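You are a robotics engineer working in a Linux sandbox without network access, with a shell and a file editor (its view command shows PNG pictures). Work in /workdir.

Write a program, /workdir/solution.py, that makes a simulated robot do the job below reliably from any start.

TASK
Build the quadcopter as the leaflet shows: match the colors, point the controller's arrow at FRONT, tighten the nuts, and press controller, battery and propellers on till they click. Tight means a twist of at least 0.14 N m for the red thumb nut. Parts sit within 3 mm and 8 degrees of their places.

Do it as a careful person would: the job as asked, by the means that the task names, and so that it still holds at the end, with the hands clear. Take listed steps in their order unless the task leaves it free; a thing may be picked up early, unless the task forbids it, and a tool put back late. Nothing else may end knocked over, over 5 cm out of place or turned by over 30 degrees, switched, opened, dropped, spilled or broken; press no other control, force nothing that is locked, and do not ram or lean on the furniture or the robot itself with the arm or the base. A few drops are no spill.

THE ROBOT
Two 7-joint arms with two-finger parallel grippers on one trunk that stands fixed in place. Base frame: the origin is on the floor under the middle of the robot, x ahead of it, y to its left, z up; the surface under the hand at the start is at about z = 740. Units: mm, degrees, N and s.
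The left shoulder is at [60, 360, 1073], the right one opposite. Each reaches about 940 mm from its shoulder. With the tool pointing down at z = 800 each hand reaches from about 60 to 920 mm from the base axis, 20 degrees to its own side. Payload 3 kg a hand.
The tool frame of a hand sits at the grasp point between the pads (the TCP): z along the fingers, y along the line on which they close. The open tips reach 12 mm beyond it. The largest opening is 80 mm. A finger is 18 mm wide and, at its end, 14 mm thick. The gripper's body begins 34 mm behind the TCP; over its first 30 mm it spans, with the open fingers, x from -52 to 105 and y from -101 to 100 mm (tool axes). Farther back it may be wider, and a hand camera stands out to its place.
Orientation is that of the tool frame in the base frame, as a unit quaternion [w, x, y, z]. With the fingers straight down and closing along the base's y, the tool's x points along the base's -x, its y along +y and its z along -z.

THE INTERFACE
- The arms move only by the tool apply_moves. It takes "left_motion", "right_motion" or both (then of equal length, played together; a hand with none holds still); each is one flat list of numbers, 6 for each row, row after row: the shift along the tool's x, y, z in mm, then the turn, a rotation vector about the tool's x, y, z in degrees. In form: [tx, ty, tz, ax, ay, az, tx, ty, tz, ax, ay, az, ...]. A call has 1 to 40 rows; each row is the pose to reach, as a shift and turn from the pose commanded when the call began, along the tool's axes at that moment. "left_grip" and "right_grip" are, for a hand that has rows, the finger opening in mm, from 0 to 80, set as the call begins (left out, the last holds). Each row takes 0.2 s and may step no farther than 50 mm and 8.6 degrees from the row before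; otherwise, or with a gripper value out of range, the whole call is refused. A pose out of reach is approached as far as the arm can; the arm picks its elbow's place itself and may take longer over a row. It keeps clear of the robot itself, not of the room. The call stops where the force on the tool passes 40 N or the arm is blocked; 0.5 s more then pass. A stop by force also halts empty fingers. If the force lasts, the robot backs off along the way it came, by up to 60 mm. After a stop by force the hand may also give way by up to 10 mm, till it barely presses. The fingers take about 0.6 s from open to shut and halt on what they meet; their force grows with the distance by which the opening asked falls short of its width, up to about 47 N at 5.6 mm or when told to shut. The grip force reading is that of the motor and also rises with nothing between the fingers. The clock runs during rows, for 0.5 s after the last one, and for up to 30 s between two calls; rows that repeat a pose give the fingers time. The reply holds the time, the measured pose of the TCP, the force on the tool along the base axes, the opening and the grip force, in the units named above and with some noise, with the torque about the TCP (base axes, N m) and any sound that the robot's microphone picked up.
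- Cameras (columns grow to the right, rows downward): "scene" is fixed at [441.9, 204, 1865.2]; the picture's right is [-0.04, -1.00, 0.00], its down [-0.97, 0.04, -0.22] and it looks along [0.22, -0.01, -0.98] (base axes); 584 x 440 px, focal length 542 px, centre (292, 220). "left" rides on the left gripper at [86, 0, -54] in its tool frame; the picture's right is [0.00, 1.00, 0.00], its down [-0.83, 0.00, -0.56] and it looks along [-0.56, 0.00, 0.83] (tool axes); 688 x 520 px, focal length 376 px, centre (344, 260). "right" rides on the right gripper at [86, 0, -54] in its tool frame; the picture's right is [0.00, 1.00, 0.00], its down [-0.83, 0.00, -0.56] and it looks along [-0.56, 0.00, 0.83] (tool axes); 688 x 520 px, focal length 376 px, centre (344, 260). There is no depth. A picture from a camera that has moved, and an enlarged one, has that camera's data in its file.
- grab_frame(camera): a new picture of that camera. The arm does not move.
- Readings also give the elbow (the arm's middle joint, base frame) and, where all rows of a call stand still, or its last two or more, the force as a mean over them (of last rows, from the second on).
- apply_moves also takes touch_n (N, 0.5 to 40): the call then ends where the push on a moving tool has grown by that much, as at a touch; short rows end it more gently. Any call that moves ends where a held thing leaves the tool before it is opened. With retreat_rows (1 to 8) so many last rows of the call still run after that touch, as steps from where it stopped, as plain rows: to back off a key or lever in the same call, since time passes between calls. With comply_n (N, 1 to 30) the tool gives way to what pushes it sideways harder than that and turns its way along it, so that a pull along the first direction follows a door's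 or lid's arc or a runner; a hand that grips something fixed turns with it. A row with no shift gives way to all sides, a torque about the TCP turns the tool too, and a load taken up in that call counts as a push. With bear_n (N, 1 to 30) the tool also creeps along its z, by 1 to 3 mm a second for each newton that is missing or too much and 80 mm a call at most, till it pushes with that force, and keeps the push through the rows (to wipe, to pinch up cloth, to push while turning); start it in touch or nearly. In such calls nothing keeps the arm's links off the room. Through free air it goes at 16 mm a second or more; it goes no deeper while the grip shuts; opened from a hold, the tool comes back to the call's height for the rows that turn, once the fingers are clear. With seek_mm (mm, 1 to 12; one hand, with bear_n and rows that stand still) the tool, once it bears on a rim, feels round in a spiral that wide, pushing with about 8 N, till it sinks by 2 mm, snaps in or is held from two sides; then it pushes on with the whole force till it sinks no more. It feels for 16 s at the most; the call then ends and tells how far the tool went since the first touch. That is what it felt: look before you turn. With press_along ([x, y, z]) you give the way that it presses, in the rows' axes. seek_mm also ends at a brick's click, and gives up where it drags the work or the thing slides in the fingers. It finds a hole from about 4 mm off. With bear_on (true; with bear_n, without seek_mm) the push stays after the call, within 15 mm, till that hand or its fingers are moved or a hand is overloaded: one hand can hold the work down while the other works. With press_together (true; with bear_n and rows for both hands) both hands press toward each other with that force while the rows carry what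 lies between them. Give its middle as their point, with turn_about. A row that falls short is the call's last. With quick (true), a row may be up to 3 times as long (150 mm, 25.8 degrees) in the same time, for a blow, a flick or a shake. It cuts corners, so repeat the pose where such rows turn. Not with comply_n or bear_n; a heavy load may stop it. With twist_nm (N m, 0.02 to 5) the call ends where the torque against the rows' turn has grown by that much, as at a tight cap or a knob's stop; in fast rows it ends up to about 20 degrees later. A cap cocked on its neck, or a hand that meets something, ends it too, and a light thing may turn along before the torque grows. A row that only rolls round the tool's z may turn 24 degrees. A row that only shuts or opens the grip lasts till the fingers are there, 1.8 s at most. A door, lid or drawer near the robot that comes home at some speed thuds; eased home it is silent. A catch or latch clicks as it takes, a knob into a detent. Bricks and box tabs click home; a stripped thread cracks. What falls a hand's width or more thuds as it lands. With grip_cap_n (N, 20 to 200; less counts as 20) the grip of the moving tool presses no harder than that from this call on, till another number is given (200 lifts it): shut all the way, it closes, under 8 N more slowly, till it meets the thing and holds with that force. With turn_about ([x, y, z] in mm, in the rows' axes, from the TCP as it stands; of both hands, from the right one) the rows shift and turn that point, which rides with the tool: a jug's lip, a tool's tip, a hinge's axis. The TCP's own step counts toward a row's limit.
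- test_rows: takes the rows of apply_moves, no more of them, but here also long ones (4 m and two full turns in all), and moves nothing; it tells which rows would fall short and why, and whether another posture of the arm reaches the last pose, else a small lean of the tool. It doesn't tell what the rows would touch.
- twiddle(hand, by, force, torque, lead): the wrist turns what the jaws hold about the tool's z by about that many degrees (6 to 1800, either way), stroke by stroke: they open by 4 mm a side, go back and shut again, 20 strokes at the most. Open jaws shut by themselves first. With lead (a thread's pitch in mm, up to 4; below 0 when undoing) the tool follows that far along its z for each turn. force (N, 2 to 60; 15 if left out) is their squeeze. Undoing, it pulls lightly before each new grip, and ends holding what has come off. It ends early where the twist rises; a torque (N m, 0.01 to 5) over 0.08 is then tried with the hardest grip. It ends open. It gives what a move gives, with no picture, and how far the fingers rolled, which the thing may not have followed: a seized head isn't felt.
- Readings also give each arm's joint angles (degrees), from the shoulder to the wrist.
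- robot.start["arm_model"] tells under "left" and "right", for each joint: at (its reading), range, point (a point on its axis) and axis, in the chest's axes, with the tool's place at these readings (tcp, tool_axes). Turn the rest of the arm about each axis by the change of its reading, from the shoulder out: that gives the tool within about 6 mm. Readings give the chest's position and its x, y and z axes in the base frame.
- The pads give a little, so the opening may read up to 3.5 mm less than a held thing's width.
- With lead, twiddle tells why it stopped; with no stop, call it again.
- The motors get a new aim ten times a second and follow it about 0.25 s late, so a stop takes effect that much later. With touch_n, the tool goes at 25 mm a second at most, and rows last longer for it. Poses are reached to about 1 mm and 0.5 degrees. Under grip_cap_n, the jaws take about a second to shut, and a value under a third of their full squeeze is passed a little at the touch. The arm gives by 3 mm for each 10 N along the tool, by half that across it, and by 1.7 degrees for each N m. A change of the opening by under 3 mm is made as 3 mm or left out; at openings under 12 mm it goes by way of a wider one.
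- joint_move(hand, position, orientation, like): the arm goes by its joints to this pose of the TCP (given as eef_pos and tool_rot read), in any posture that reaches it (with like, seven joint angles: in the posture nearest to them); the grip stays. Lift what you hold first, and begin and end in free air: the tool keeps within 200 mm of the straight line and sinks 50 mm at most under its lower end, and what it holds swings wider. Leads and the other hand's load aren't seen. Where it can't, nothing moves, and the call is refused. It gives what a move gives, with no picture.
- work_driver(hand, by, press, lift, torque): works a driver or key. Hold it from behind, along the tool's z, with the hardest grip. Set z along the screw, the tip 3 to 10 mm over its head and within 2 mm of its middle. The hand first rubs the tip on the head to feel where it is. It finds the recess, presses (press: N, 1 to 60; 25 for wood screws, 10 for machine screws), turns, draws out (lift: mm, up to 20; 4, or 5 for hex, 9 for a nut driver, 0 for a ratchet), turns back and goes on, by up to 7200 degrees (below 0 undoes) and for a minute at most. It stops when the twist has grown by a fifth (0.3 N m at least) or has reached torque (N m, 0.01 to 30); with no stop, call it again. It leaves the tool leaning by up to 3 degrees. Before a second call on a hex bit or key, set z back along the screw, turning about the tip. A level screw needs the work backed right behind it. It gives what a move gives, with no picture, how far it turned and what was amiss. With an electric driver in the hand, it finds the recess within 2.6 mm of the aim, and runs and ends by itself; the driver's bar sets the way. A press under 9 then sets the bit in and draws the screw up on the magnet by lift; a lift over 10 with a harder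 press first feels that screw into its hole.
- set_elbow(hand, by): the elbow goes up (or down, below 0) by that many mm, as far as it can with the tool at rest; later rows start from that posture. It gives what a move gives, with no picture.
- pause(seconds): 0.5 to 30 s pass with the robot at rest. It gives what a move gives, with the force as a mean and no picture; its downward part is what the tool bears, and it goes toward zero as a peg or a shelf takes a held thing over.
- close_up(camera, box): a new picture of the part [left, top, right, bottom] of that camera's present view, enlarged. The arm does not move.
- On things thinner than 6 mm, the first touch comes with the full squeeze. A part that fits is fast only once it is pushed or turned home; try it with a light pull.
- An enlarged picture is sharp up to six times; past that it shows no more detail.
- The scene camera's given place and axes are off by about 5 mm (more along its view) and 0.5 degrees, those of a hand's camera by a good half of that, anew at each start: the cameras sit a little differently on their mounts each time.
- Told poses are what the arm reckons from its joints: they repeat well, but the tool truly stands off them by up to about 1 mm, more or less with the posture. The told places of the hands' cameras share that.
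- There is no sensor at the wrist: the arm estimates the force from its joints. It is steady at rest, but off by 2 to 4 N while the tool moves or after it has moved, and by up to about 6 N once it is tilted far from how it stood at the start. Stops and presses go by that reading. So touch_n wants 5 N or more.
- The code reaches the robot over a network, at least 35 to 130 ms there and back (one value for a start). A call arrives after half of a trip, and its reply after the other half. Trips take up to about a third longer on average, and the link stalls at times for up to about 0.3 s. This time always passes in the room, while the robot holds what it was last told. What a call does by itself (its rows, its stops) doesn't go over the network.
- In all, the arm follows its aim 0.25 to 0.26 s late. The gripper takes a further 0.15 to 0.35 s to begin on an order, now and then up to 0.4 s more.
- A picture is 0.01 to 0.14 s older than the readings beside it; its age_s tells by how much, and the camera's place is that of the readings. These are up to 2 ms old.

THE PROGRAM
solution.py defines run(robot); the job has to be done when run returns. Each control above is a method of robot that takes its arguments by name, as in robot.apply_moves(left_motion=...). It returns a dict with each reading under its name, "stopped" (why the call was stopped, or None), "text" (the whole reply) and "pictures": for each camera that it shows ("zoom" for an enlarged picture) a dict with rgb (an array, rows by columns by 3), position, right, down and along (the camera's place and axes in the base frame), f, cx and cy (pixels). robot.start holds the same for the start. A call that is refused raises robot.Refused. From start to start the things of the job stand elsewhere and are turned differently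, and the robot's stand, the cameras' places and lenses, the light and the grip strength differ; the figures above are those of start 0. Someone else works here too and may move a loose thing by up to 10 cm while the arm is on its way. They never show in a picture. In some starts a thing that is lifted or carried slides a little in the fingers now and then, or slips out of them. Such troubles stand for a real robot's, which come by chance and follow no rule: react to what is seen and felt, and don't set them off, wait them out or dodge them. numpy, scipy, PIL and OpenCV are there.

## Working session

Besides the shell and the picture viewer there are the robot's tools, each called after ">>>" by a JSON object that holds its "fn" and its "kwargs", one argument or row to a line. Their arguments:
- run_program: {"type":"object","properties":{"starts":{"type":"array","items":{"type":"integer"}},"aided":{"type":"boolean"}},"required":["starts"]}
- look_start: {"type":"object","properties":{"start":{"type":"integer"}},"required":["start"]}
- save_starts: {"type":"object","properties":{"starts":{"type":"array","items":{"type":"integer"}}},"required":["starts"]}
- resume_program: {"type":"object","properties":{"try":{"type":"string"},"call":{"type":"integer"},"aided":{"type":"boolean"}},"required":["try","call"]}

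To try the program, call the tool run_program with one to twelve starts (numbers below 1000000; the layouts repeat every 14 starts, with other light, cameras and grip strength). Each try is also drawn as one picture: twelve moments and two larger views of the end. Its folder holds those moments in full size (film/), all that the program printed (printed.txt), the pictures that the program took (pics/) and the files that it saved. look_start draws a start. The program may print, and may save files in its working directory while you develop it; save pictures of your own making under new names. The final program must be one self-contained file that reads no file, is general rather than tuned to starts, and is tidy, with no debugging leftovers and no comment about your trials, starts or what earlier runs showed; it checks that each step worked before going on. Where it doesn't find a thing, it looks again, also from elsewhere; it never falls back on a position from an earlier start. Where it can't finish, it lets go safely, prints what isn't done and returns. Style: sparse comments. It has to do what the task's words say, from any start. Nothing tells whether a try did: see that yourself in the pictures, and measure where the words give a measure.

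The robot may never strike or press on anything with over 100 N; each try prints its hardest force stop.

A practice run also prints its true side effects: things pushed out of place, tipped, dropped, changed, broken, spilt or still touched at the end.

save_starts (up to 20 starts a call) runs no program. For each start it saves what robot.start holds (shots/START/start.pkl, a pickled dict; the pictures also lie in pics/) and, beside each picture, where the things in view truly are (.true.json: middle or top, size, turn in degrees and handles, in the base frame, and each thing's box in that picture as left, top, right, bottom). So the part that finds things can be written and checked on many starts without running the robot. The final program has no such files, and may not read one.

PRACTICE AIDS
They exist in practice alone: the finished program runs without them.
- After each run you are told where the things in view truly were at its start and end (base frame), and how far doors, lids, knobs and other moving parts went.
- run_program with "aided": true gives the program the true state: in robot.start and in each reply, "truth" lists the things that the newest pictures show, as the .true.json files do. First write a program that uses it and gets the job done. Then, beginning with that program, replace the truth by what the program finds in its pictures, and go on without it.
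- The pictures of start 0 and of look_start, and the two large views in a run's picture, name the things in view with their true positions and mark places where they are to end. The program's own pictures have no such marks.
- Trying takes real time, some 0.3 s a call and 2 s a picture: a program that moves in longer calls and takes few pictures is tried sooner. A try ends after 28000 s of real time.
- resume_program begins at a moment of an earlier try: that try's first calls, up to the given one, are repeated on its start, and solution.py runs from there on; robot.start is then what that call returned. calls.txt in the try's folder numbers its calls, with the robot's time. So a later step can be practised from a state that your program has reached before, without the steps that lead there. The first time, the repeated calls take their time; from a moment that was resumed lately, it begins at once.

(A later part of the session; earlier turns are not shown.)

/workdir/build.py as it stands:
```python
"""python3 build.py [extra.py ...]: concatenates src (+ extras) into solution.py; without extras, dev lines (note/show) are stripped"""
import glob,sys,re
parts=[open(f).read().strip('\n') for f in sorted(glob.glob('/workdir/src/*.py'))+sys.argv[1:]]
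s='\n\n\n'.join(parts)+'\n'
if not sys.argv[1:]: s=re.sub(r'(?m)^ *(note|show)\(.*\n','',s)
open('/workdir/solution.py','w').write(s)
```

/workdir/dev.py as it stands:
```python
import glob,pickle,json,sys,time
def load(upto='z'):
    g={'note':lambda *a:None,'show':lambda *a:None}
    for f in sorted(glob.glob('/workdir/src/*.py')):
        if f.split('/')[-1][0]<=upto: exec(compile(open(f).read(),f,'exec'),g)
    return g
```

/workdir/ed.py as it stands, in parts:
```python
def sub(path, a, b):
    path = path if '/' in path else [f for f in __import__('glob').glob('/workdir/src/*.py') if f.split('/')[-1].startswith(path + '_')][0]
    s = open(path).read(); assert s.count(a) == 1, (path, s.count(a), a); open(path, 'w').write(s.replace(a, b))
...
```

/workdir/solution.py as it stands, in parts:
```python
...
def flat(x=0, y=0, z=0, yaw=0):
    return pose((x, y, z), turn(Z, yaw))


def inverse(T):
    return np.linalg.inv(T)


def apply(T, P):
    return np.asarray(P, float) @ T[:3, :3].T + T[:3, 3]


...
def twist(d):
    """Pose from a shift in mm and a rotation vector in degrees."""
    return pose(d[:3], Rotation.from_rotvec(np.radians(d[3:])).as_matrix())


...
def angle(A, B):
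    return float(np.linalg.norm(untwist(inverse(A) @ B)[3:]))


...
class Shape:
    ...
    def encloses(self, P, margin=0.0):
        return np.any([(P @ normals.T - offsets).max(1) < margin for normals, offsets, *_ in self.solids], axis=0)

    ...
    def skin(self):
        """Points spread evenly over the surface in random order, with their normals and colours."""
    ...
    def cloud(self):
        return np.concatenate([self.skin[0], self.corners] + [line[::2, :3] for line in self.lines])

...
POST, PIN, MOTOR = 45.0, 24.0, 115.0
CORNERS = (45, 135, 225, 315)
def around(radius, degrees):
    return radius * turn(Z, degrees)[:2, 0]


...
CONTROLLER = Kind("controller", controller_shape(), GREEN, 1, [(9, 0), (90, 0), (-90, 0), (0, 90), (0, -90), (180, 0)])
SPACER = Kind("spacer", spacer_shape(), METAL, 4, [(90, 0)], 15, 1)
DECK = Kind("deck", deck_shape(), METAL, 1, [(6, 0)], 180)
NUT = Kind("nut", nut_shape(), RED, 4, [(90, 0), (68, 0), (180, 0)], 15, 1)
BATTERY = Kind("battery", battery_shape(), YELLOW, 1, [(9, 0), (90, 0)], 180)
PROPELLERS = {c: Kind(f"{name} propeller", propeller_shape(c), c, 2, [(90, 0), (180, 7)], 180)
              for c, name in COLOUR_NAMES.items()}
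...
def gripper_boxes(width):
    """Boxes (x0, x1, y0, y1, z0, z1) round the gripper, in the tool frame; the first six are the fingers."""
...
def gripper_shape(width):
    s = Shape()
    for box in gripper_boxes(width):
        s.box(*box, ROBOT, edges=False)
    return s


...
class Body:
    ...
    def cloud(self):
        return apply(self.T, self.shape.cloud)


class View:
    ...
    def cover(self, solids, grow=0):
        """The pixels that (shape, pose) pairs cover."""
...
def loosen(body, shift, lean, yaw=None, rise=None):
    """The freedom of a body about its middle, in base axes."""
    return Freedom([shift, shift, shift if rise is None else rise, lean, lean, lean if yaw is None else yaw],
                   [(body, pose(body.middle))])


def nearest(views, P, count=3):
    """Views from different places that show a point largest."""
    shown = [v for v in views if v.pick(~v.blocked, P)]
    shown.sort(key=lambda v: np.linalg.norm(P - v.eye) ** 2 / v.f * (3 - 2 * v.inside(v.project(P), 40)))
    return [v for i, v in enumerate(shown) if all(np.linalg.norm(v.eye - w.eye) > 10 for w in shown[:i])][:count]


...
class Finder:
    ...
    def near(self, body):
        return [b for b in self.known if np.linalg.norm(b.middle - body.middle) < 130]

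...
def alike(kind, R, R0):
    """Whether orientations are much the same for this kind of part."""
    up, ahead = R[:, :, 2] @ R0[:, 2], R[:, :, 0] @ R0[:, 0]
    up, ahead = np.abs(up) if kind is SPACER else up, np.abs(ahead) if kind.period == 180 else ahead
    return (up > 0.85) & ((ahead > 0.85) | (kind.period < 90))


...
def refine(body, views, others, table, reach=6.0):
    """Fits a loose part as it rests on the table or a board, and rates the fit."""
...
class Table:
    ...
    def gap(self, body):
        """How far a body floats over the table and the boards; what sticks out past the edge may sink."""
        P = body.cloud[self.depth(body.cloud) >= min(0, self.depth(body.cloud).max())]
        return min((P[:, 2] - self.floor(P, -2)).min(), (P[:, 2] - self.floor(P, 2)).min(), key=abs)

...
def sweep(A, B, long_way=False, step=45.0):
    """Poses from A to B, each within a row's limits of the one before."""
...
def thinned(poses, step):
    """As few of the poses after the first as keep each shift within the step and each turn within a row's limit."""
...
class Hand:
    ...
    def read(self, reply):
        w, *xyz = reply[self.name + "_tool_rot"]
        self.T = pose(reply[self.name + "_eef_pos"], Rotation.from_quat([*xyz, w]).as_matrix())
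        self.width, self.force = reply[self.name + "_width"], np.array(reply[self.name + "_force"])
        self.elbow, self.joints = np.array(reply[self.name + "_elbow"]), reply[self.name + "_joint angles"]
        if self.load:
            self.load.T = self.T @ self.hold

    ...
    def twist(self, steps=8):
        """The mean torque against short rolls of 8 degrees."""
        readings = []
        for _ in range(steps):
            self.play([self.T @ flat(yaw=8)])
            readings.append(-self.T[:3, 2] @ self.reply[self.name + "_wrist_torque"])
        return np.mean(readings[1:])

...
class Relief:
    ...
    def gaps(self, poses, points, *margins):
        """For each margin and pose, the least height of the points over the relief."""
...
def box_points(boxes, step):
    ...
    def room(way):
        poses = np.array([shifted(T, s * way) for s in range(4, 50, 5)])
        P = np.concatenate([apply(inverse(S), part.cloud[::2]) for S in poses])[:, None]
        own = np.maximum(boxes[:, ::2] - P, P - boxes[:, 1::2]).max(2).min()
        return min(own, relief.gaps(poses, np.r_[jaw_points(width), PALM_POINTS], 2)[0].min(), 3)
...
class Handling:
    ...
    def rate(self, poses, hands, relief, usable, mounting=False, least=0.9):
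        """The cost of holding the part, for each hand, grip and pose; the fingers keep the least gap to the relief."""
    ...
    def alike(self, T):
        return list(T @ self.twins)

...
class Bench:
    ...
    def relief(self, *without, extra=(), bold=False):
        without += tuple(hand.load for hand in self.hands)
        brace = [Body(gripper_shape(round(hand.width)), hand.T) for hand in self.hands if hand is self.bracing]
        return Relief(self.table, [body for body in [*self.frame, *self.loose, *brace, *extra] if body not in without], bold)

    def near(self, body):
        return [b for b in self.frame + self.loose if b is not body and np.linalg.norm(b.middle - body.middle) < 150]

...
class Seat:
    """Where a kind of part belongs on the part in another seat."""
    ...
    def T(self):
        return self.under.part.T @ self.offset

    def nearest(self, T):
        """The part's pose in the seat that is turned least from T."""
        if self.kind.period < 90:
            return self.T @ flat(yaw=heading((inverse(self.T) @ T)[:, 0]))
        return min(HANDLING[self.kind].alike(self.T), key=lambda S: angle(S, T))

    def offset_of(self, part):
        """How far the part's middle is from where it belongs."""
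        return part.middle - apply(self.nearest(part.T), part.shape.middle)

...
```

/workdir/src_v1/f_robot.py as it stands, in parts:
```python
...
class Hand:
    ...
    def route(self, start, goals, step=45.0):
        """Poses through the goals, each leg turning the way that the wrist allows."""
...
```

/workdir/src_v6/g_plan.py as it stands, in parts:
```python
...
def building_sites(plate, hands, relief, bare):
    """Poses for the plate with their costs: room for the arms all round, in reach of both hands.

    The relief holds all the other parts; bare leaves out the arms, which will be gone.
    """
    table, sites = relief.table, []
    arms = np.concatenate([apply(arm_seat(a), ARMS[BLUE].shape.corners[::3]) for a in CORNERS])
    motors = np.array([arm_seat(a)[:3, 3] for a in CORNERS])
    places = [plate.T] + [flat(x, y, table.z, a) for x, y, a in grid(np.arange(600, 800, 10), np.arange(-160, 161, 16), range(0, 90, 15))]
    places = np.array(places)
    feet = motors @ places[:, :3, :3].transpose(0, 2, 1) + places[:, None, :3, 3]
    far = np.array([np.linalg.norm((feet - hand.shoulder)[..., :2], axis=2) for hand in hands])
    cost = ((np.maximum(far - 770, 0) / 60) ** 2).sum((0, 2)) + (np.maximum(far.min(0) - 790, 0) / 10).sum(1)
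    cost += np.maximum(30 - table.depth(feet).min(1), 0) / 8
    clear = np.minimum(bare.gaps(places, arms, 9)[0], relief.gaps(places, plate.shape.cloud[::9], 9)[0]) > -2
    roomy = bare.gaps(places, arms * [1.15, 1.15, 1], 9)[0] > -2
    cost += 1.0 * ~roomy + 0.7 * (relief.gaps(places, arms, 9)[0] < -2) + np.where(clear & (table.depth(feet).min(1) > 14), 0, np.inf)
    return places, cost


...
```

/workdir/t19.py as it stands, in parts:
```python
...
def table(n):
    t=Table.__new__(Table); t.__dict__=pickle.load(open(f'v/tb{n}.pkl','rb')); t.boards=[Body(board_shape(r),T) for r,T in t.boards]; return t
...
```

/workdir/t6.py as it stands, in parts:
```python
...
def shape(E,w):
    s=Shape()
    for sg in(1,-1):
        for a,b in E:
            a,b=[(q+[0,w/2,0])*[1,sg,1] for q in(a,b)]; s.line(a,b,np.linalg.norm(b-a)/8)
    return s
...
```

```bash
cd /workdir && cat >> x/dev.py <<'E'

_read = Hand.read
def _read_force(self, reply):
    _read(self, reply)
    self.force = np.array(reply[self.name + "_force"])
Hand.read = _read_force
E
sed -i "s/mount,q=g\['find_mount'\](\(.*\),80.)/mount,q=g['find_mount'](\1,80.),1/" sv.py; sed -n 15p sv.py
python3 build.py; cp solution.py /tmp/before.py; python3 lint.py; for f in src/*.py; do awk -v f=$f 'length>120 && $0 !~ /^ *(note|show)\(/ {print f":"FNR": "$0}' $f; done
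```

```text
        mount,q=g['find_mount']([mk(l,np.eye(4),tint) for l in M if l['tag']=='fingers'],80.),1
once: {'run'}
attr never read: set()
long: Counter({125: 16, 120: 12, 130: 11, 135: 1}) 2284 lines
[]
src/b_shape.py:90:         return np.array([solid[3] for solid in self.solids]).reshape(-1, 3), np.array([solid[4] for solid in self.solids])
src/c_models.py:112:     """A sort of part: its telling colour, how many there are, its ways to rest besides upright and the turn that leaves it alike."""
src/c_models.py:133:     [8.45, 0, -4.59, 8.61, 8.36, -4.75], [-8.87, 0.12, -4.69, -8.89, 7.69, -4.89], [8.48, 9.42, 9.48, 8.55, 9.37, -4.25],
src/c_models.py:134:     [8.34, 14.26, 9.09, 8.56, 14.31, -4.27], [7.63, 0, 10.98, 7.67, 13.52, 11.24], [8.5, 7.96, -5.17, -8.5, 7.98, -5.14],
src/e_detect.py:75:                 if least < len(uv) * far ** 2 < most and compact and self.table.depth(P) > (0 if kind is SPACER else -40):
src/e_detect.py:84:         """A function that tells how much of the right colours poses cover; they are to lie between table and ceiling."""
src/e_detect.py:145:             if self.taken[view][uv[:, 1], uv[:, 0]].mean() > 0.5 or sum(n for Q, n in tried if np.linalg.norm(P - Q) < 25) > 1:
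src/e_detect.py:150:                 best = max(bodies, key=lambda b: refine(b, views, self.near(b), self.table, 6 + 8 * (self.table.gap(b) > 20)))
src/e_detect.py:162:             apart = not any(b.shape.encloses(apply(inverse(b.T), body.cloud[::4]), 1).mean() > 0.15 for b in self.near(body))
src/e_detect.py:171:         skins = [(apply(inverse(centre) @ b.T, b.shape.skin[0]), b.shape.skin[1] @ b.T[:3, :3].T, b.shape.skin[2]) for b in bodies]
src/e_detect.py:177:             D = np.r_[best, best[self.rng.integers(len(best), size=n)] + spread * self.rng.uniform(-1, 1, (n, 3)) * [120, 120, 45]]
src/e_detect.py:219:         freedoms = [loosen(body, shift, 0.05 if upright else lean * body.kind.wobble / 6, lean, 0.4 if resting else shift)]
src/e_detect.py:264:         labels, _ = ndimage.label(ndimage.binary_closing(ndimage.binary_opening(wood & top, np.ones((3, 3))), np.ones((9, 9))))
src/e_detect.py:290:             fit(self.boards, views, [level, *hands.values()] + [loosen(b, 2, 0.02, 0.5, 0.1) for b in self.boards], reach=reach)
src/f_robot.py:100:             dip = np.arccos(np.clip((span ** 2 + 392.8 ** 2 - 326.6 ** 2) / (2 * span * 392.8), -1, 1)) + np.radians(12.1)
src/f_robot.py:236:         blockers = taken.blockers if taken else [(gripper_shape(round(hand.width)), hand.T) for hand in (self, self.other)]
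src/g_plan.py:85: PALM_POINTS = np.r_[box_points(gripper_boxes(0)[6:-1], 17), box_points([gripper_boxes(0)[-1], (-60, 60, -60, 60, -290, -170)], 40)]
src/g_plan.py:145:             cost[:, i] += np.where(tight < least, np.inf, 0.5 * np.maximum(2 - tight, 0) + 0.8 * (loose < 0.9) + (tight < 0.9))
src/g_plan.py:157:         """Ways to rest the part on the way: poses, the best of them to put it in, that cost, and that of taking it again."""
src/g_plan.py:182: PROPELLER_PINCHES = [((0, 0, 8), Y, 13.7, 7, 0, True), ((0, 0, 10.5), X, 13.7, 10, 0.5, False), ((0, 0, 16.2), X, 13.7, 7, 1.5, False),
src/g_plan.py:194:     Handling(NUT, [((0, 0, 15), Y, 21.5, 8, 0, True), ((0, 0, 11.5), Y, 21.5, 8, 2, False), ((0, 0, 10), Z, 19.8, 5, 1, False)],
src/g_plan.py:222:             apart = np.linalg.norm((starts @ G[:, None] - tried.start @ tried.grip)[..., :3, :] * [20, 20, 20, 1], axis=(2, 3))
src/g_plan.py:247:     far, depth = np.array([np.linalg.norm((feet - hand.shoulder)[..., :2], axis=2) for hand in hands]), table.depth(feet).min(1)
src/g_plan.py:261:     crowded = 1.0 * (bare.gaps(places, arms * [1.15, 1.15, 1], 9)[0] < -2) + 0.7 * (relief.gaps(places, arms, 9)[0] < -2)
src/g_plan.py:285:                 total = (handling.rate([arm.T], hands, relief, usable) + handling.rate(poses[-1:], hands, bare, usable))[..., 0]
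src/g_plan.py:318:                 total = cost[h, g] + crossing + max(45 - room[free].min(), 0) / 8 - 1.5 * free.sum() - ranges[h][free].min() / 100
src/g_plan.py:319:                 best = min(best, (total, Plan(arm, arm.T, hands[h], G[g], width[g], arm.T, False, total), free), key=lambda b: b[0])
src/h_scene.py:21:         return Relief(self.table, [body for body in [*self.frame, *self.loose, *brace, *extra] if body not in without], bold)
src/h_scene.py:47:             poses = [*sweep(hand.T, route[0], step=step / 1.5), *thinned(route, step), route[-1], *sweep(route[-1], goal, step=12)]
src/h_scene.py:196:             others += [Body(kind.shape, self.plate.T @ twist([x, y, 65, 1, 0, a]), kind) for x, y, a in grid(*[(-10, 0, 10)] * 3)]
src/h_scene.py:198:             found = [body for body in others if refine(body, views, self.near(body), self.table, 12) > SURE[kind is SPACER]] or found
src/h_scene.py:273:         results.append((agreement(fit([part], views, [Freedom(share * np.array(spread), [(part, pivot)])], others, reach)), part.T))
src/i_job.py:46:     return [arms, [Seat(CONTROLLER, base, flat(z=32))], [Seat(SPACER, base, flat(*around(POST, a), 32)) for a in CORNERS],
src/i_job.py:48:             [Seat(BATTERY, base, flat(z=56.5))], [Seat(PROPELLERS[c], arm, flat(z=50)) for arm, c in zip(arms, colours)]]
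src/i_job.py:87:         """Takes the part up, unless it lies otherwise than the plan has it; from one of the seats it is drawn straight."""
src/i_job.py:102:             if seat.kind is part.kind and np.hypot(*seat.offset_of(part)[:2]) < 4 and angle(seat.nearest(part.T), part.T) < 15:
src/i_job.py:222:             known = [body for body in self.loose if body.kind is seat.kind and np.linalg.norm(body.middle - guess.middle) < 15]
src/i_job.py:264:         gaps = {body: np.linalg.norm(wanted[:, None] - body.cloud[::9], axis=2).min() for body in self.loose if body not in parts}
src/i_job.py:301:         if any((np.abs(apply(inverse(self.plate.T), body.cloud) - 45 * Z) < (44, 44, 22)).all(1).any() for body in self.loose):
src/i_job.py:320:         plan, path = plan_slide(self.frame, (part or self.plate).middle, self.hands, reliefs, self.relief(part, *self.frame))
```

```bash
cd /workdir && sed -n 130,138p src/c_models.py; sed -n 182,184p src/g_plan.py; sed -n 194,196p src/g_plan.py; sed -n 46,48p src/i_job.py; cat ed.py
```

```text
KINDS = [PLATE, *ARMS.values(), CONTROLLER, BATTERY, NUT, *PROPELLERS.values(), DECK, SPACER]

FINGER_LINES = np.array([
    [8.45, 0, -4.59, 8.61, 8.36, -4.75], [-8.87, 0.12, -4.69, -8.89, 7.69, -4.89], [8.48, 9.42, 9.48, 8.55, 9.37, -4.25],
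    [8.34, 14.26, 9.09, 8.56, 14.31, -4.27], [7.63, 0, 10.98, 7.67, 13.52, 11.24], [8.5, 7.96, -5.17, -8.5, 7.98, -5.14],
    [-9.29, 7.93, -5.06, -10.03, 13.42, -14.71], [8.65, 15.56, -5.07, 9.39, 20.44, -13.52],
    [-9.06, -0.06, 1.78, -9.06, 0.01, -4.06]]).reshape(-1, 2, 3)
NOMINAL_MOUNT = twist(np.array([86, 0, -54, -26.8, -26.8, 87.07]))

PROPELLER_PINCHES = [((0, 0, 8), Y, 13.7, 7, 0, True), ((0, 0, 10.5), X, 13.7, 10, 0.5, False), ((0, 0, 16.2), X, 13.7, 7, 1.5, False),
                     ((0, 0, 8.5), Z, 16.8, 7, 1, False), ((0, 0, 8.5), Z, 16.8, 14, 1, False)]
CONTROLLER_PINCHES = ([((0, 0, z), axis, 39.4, 7, cost, not cost) for z, cost in [(7.5, 0), (3, 1)] for axis in (X, Y)]
    Handling(NUT, [((0, 0, 15), Y, 21.5, 8, 0, True), ((0, 0, 11.5), Y, 21.5, 8, 2, False), ((0, 0, 10), Z, 19.8, 5, 1, False)],
             [(0, 0), (90, 0), (112, 0)], [(Y, 15)], SPINS),
    Handling(BATTERY, [((0, 0, 17), Y, 33.6, 6, 0, True), ((0, 0, 11.5), X, 69.5, 6, 1, False),
    return [arms, [Seat(CONTROLLER, base, flat(z=32))], [Seat(SPACER, base, flat(*around(POST, a), 32)) for a in CORNERS],
            [Seat(DECK, base, flat(z=52))], [Seat(NUT, base, flat(*around(POST, a), 55)) for a in CORNERS],
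            [Seat(BATTERY, base, flat(z=56.5))], [Seat(PROPELLERS[c], arm, flat(z=50)) for arm, c in zip(arms, colours)]]
def sub(path, a, b):
    path = path if '/' in path else [f for f in __import__('glob').glob('/workdir/src/*.py') if f.split('/')[-1].startswith(path + '_')][0]
    s = open(path).read(); assert s.count(a) == 1, (path, s.count(a), a); open(path, 'w').write(s.replace(a, b))
def between(path, a, b, new):
    """replaces from the start of a up to the start of b"""
    path = path if '/' in path else [f for f in __import__('glob').glob('/workdir/src/*.py') if f.split('/')[-1].startswith(path + '_')][0]
    s = open(path).read(); assert s.count(a) == 1, (path, s.count(a), a); i = s.index(a); j = s.index(b, i + 1) if b else len(s)
    open(path, 'w').write(s[:i] + new + s[j:])
```

```bash
cd /workdir && python3 - <<'E'
from ed import sub
def wrap(f, before, after, pad):
    """breaks the line between two pieces of text"""
    sub(f, before + ' ' + after, before + '\n' + ' ' * pad + after)
sub('c', '''"""A sort of part: its telling colour, how many there are, its ways to rest besides upright and the turn that leaves it alike."""''',
 '''"""A sort of part: its telling colour, its number, its other ways to rest and the turn that leaves it alike."""''')
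sub('c', '''    [8.45, 0, -4.59, 8.61, 8.36, -4.75], [-8.87, 0.12, -4.69, -8.89, 7.69, -4.89], [8.48, 9.42, 9.48, 8.55, 9.37, -4.25],
    [8.34, 14.26, 9.09, 8.56, 14.31, -4.27], [7.63, 0, 10.98, 7.67, 13.52, 11.24], [8.5, 7.96, -5.17, -8.5, 7.98, -5.14],
''', '''    [8.45, 0, -4.59, 8.61, 8.36, -4.75], [-8.87, 0.12, -4.69, -8.89, 7.69, -4.89],
    [8.48, 9.42, 9.48, 8.55, 9.37, -4.25], [8.34, 14.26, 9.09, 8.56, 14.31, -4.27],
    [7.63, 0, 10.98, 7.67, 13.52, 11.24], [8.5, 7.96, -5.17, -8.5, 7.98, -5.14],
''')
sub('e', '''                if least < len(uv) * far ** 2 < most and compact and self.table.depth(P) > (0 if kind is SPACER else -40):''',
'''                if (least < len(uv) * far ** 2 < most and compact
                        and self.table.depth(P) > (0 if kind is SPACER else -40)):''')
sub('e', '''"""A function that tells how much of the right colours poses cover; they are to lie between table and ceiling."""''',
 '''"""A function that tells how much of the right colours poses between table and ceiling cover."""''')
sub('e', '''            if self.taken[view][uv[:, 1], uv[:, 0]].mean() > 0.5 or sum(n for Q, n in tried if np.linalg.norm(P - Q) < 25) > 1:''',
'''            if (self.taken[view][uv[:, 1], uv[:, 0]].mean() > 0.5
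                    or sum(n for Q, n in tried if np.linalg.norm(P - Q) < 25) > 1):''')
wrap('e', 'best = max(bodies, key=lambda b: refine(b, views, self.near(b), self.table,', '6 + 8 * (self.table.gap(b) > 20)))', 56)
wrap('e', 'apart = not any(b.shape.encloses(apply(inverse(b.T), body.cloud[::4]), 1).mean() > 0.15', 'for b in self.near(body))', 28)
wrap('e', 'b.shape.skin[1] @ b.T[:3, :3].T, b.shape.skin[2])', 'for b in bodies]', 17)
wrap('e', 'D = np.r_[best, best[self.rng.integers(len(best), size=n)]', '+ spread * self.rng.uniform', 22)
wrap('e', 'freedoms = [loosen(body, shift, 0.05 if upright else lean * body.kind.wobble / 6, lean,', '0.4 if resting else shift)]', 27)
wrap('e', 'ndimage.binary_opening(wood & top, np.ones((3, 3))),', 'np.ones((9, 9))))', 57)
wrap('e', '+ [loosen(b, 2, 0.02, 0.5, 0.1) for b in self.boards],', 'reach=reach)', 16)
sub('f', '''            dip = np.arccos(np.clip((span ** 2 + 392.8 ** 2 - 326.6 ** 2) / (2 * span * 392.8), -1, 1)) + np.radians(12.1)''',
'''            dip = (np.arccos(np.clip((span ** 2 + 392.8 ** 2 - 326.6 ** 2) / (2 * span * 392.8), -1, 1))
                   + np.radians(12.1))''')
wrap('f', '[(gripper_shape(round(hand.width)), hand.T)', 'for hand in (self, self.other)]', 49)
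wrap('g', 'PALM_POINTS = np.r_[box_points(gripper_boxes(0)[6:-1], 17),', 'box_points([', 20)
wrap('g', 'cost[:, i] += np.where(tight < least, np.inf,', '0.5 * np.maximum(2 - tight', 35)
sub('g', '"""Ways to rest the part on the way: poses, the best of them to put it in, that cost, and that of taking it again."""',
 '"""Ways to rest the part: poses, the best of them to put it in, that cost, and that of taking it again."""')
sub('g', '''(0, 0, 10.5), X, 13.7, 10, 0.5, False), ((0, 0, 16.2), X, 13.7, 7, 1.5, False),
                     ((0, 0, 8.5), Z, 16.8, 7, 1, False), ((0, 0, 8.5), Z, 16.8, 14, 1, False)]''',
'''(0, 0, 10.5), X, 13.7, 10, 0.5, False),
                     ((0, 0, 16.2), X, 13.7, 7, 1.5, False), ((0, 0, 8.5), Z, 16.8, 7, 1, False),
                     ((0, 0, 8.5), Z, 16.8, 14, 1, False)]''')
sub('g', '''Y, 21.5, 8, 2, False), ((0, 0, 10), Z, 19.8, 5, 1, False)],
             [(0, 0), (90, 0), (112, 0)]''', '''Y, 21.5, 8, 2, False),
                   ((0, 0, 10), Z, 19.8, 5, 1, False)],
             [(0, 0), (90, 0), (112, 0)]''')
wrap('g', 'tried.start @ tried.grip)[..., :3, :] * [20, 20, 20, 1],', 'axis=(2, 3))', 35)
sub('g', '''    far, depth = np.array([np.linalg.norm((feet - hand.shoulder)[..., :2], axis=2) for hand in hands]), table.depth(feet).min(1)''',
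'''    far = np.array([np.linalg.norm((feet - hand.shoulder)[..., :2], axis=2) for hand in hands])
    depth = table.depth(feet).min(1)''')
sub('g', '''    crowded = 1.0 * (bare.gaps(places, arms * [1.15, 1.15, 1], 9)[0] < -2) + 0.7 * (relief.gaps(places, arms, 9)[0] < -2)''',
'''    crowded = (1.0 * (bare.gaps(places, arms * [1.15, 1.15, 1], 9)[0] < -2)
               + 0.7 * (relief.gaps(places, arms, 9)[0] < -2))''')
wrap('g', 'total = (handling.rate([arm.T], hands, relief, usable)', '+ handling.rate(poses[-1:]', 25)
sub('g', '''                total = cost[h, g] + crossing + max(45 - room[free].min(), 0) / 8 - 1.5 * free.sum() - ranges[h][free].min() / 100''',
'''                total = (cost[h, g] + crossing + max(45 - room[free].min(), 0) / 8 - 1.5 * free.sum()
                         - ranges[h][free].min() / 100)''')
wrap('g', 'arm.T, False, total), free),', 'key=lambda b: b[0])', 27)
wrap('h', '[*self.frame, *self.loose, *brace, *extra] if body not in without],', 'bold)', 22)
wrap('h', '*thinned(route, step), route[-1],', '*sweep(route[-1], goal, step=12)]', 21)
wrap('h', 'twist([x, y, 65, 1, 0, a]), kind)', 'for x, y, a in grid', 23)
wrap('h', 'found = [body for body in others', 'if refine(body, views, self.near(body), self.table, 12)', 21)
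wrap('h', '[(part, pivot)])], others, reach)),', 'part.T))', 24)
sub('i', '''    return [arms, [Seat(CONTROLLER, base, flat(z=32))], [Seat(SPACER, base, flat(*around(POST, a), 32)) for a in CORNERS],
            [Seat(DECK, base, flat(z=52))], [Seat(NUT, base, flat(*around(POST, a), 55)) for a in CORNERS],
            [Seat(BATTERY, base, flat(z=56.5))], [Seat(PROPELLERS[c], arm, flat(z=50)) for arm, c in zip(arms, colours)]]''',
'''    return [arms,
            [Seat(CONTROLLER, base, flat(z=32))],
            [Seat(SPACER, base, flat(*around(POST, a), 32)) for a in CORNERS],
            [Seat(DECK, base, flat(z=52))],
            [Seat(NUT, base, flat(*around(POST, a), 55)) for a in CORNERS],
            [Seat(BATTERY, base, flat(z=56.5))],
            [Seat(PROPELLERS[c], arm, flat(z=50)) for arm, c in zip(arms, colours)]]''')
sub('i', '"""Takes the part up, unless it lies otherwise than the plan has it; from one of the seats it is drawn straight."""',
 '"""Takes the part up, unless it lies otherwise than planned; from one of the seats it is drawn straight."""')
sub('i', '''            if seat.kind is part.kind and np.hypot(*seat.offset_of(part)[:2]) < 4 and angle(seat.nearest(part.T), part.T) < 15:''',
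'''            if (seat.kind is part.kind and np.hypot(*seat.offset_of(part)[:2]) < 4
                    and angle(seat.nearest(part.T), part.T) < 15):''')
wrap('i', 'known = [body for body in self.loose', 'if body.kind is seat.kind and np.linalg.norm(body.middle - guess.middle) < 15]', 21)
wrap('i', 'body.cloud[::9], axis=2).min()', 'for body in self.loose if body not in parts}', 16)
wrap('i', '< (44, 44, 22)).all(1).any()', 'for body in self.loose):', 15)
wrap('i', 'self.hands, reliefs,', 'self.relief(part, *self.frame))', 32)
E
python3 build.py; python3 lint.py; python3 - <<'E'
import ast,difflib
a=ast.unparse(ast.parse(open('/tmp/before.py').read())).splitlines(); b=ast.unparse(ast.parse(open('/workdir/solution.py').read())).splitlines()
for l in difflib.unified_diff(a,b,n=0,lineterm=''): print(l[:170])
E
grep -n -B1 -A1 "^ \{20,\}\(bold)\|part.T))\|axis=(2, 3))\|np.ones((9, 9))))\|6 + 8\)" solution.py
```

```text
once: {'run'}
attr never read: set()
long: Counter({120: 2}) 2320 lines
[]
--- 
+++ 
@@ -292 +292 @@
-    """A sort of part: its telling colour, how many there are, its ways to rest besides upright and the turn that leaves it alike."""
+    """A sort of part: its telling colour, its number, its other ways to rest and the turn that leaves it alike."""
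@@ -659 +659 @@
-        """A function that tells how much of the right colours poses cover; they are to lie between table and ceiling."""
+        """A function that tells how much of the right colours poses between table and ceiling cover."""
@@ -1273 +1273 @@
-        """Ways to rest the part on the way: poses, the best of them to put it in, that cost, and that of taking it again."""
+        """Ways to rest the part: poses, the best of them to put it in, that cost, and that of taking it again."""
@@ -1337 +1337,2 @@
-    far, depth = (np.array([np.linalg.norm((feet - hand.shoulder)[..., :2], axis=2) for hand in hands]), table.depth(feet).min(1))
+    far = np.array([np.linalg.norm((feet - hand.shoulder)[..., :2], axis=2) for hand in hands])
+    depth = table.depth(feet).min(1)
@@ -1743 +1744 @@
-        """Takes the part up, unless it lies otherwise than the plan has it; from one of the seats it is drawn straight."""
+        """Takes the part up, unless it lies otherwise than planned; from one of the seats it is drawn straight."""
798-                best = max(bodies, key=lambda b: refine(b, views, self.near(b), self.table,
799:                                                        6 + 8 * (self.table.gap(b) > 20)))
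800-                best = best_turn(best, views, self.near(best), self.table)
--
916-        labels, _ = ndimage.label(ndimage.binary_closing(ndimage.binary_opening(wood & top, np.ones((3, 3))),
917:                                                         np.ones((9, 9))))
918-        for i in np.flatnonzero(np.bincount(labels.ravel())[1:] > 3000) + 1:
--
1458-            apart = np.linalg.norm((starts @ G[:, None] - tried.start @ tried.grip)[..., :3, :] * [20, 20, 20, 1],
1459:                                   axis=(2, 3))
1460-            take[hands.index(tried.hand)] += 2.0 * (apart < 14)
--
1585-        return Relief(self.table, [body for body in [*self.frame, *self.loose, *brace, *extra] if body not in without],
1586:                      bold)
1587-
--
1830-        results.append((agreement(fit([part], views, [Freedom(share * np.array(spread), [(part, pivot)])], others, reach)),
1831:                        part.T))
1832-        if results[0][0] > 0.62:
```

```bash
cd /workdir && cp solution.py final_v1.py && python3 -c "import ast;ast.parse(open('solution.py').read())" && grep -n "open(\|note(\|show(\|import " solution.py
```

```text
1:import contextlib
2:import functools
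3:import itertools
5:import cv2
6:import numpy as np
7:from scipy import ndimage
8:from scipy.spatial import cKDTree
9:from scipy.spatial.transform import Rotation
```

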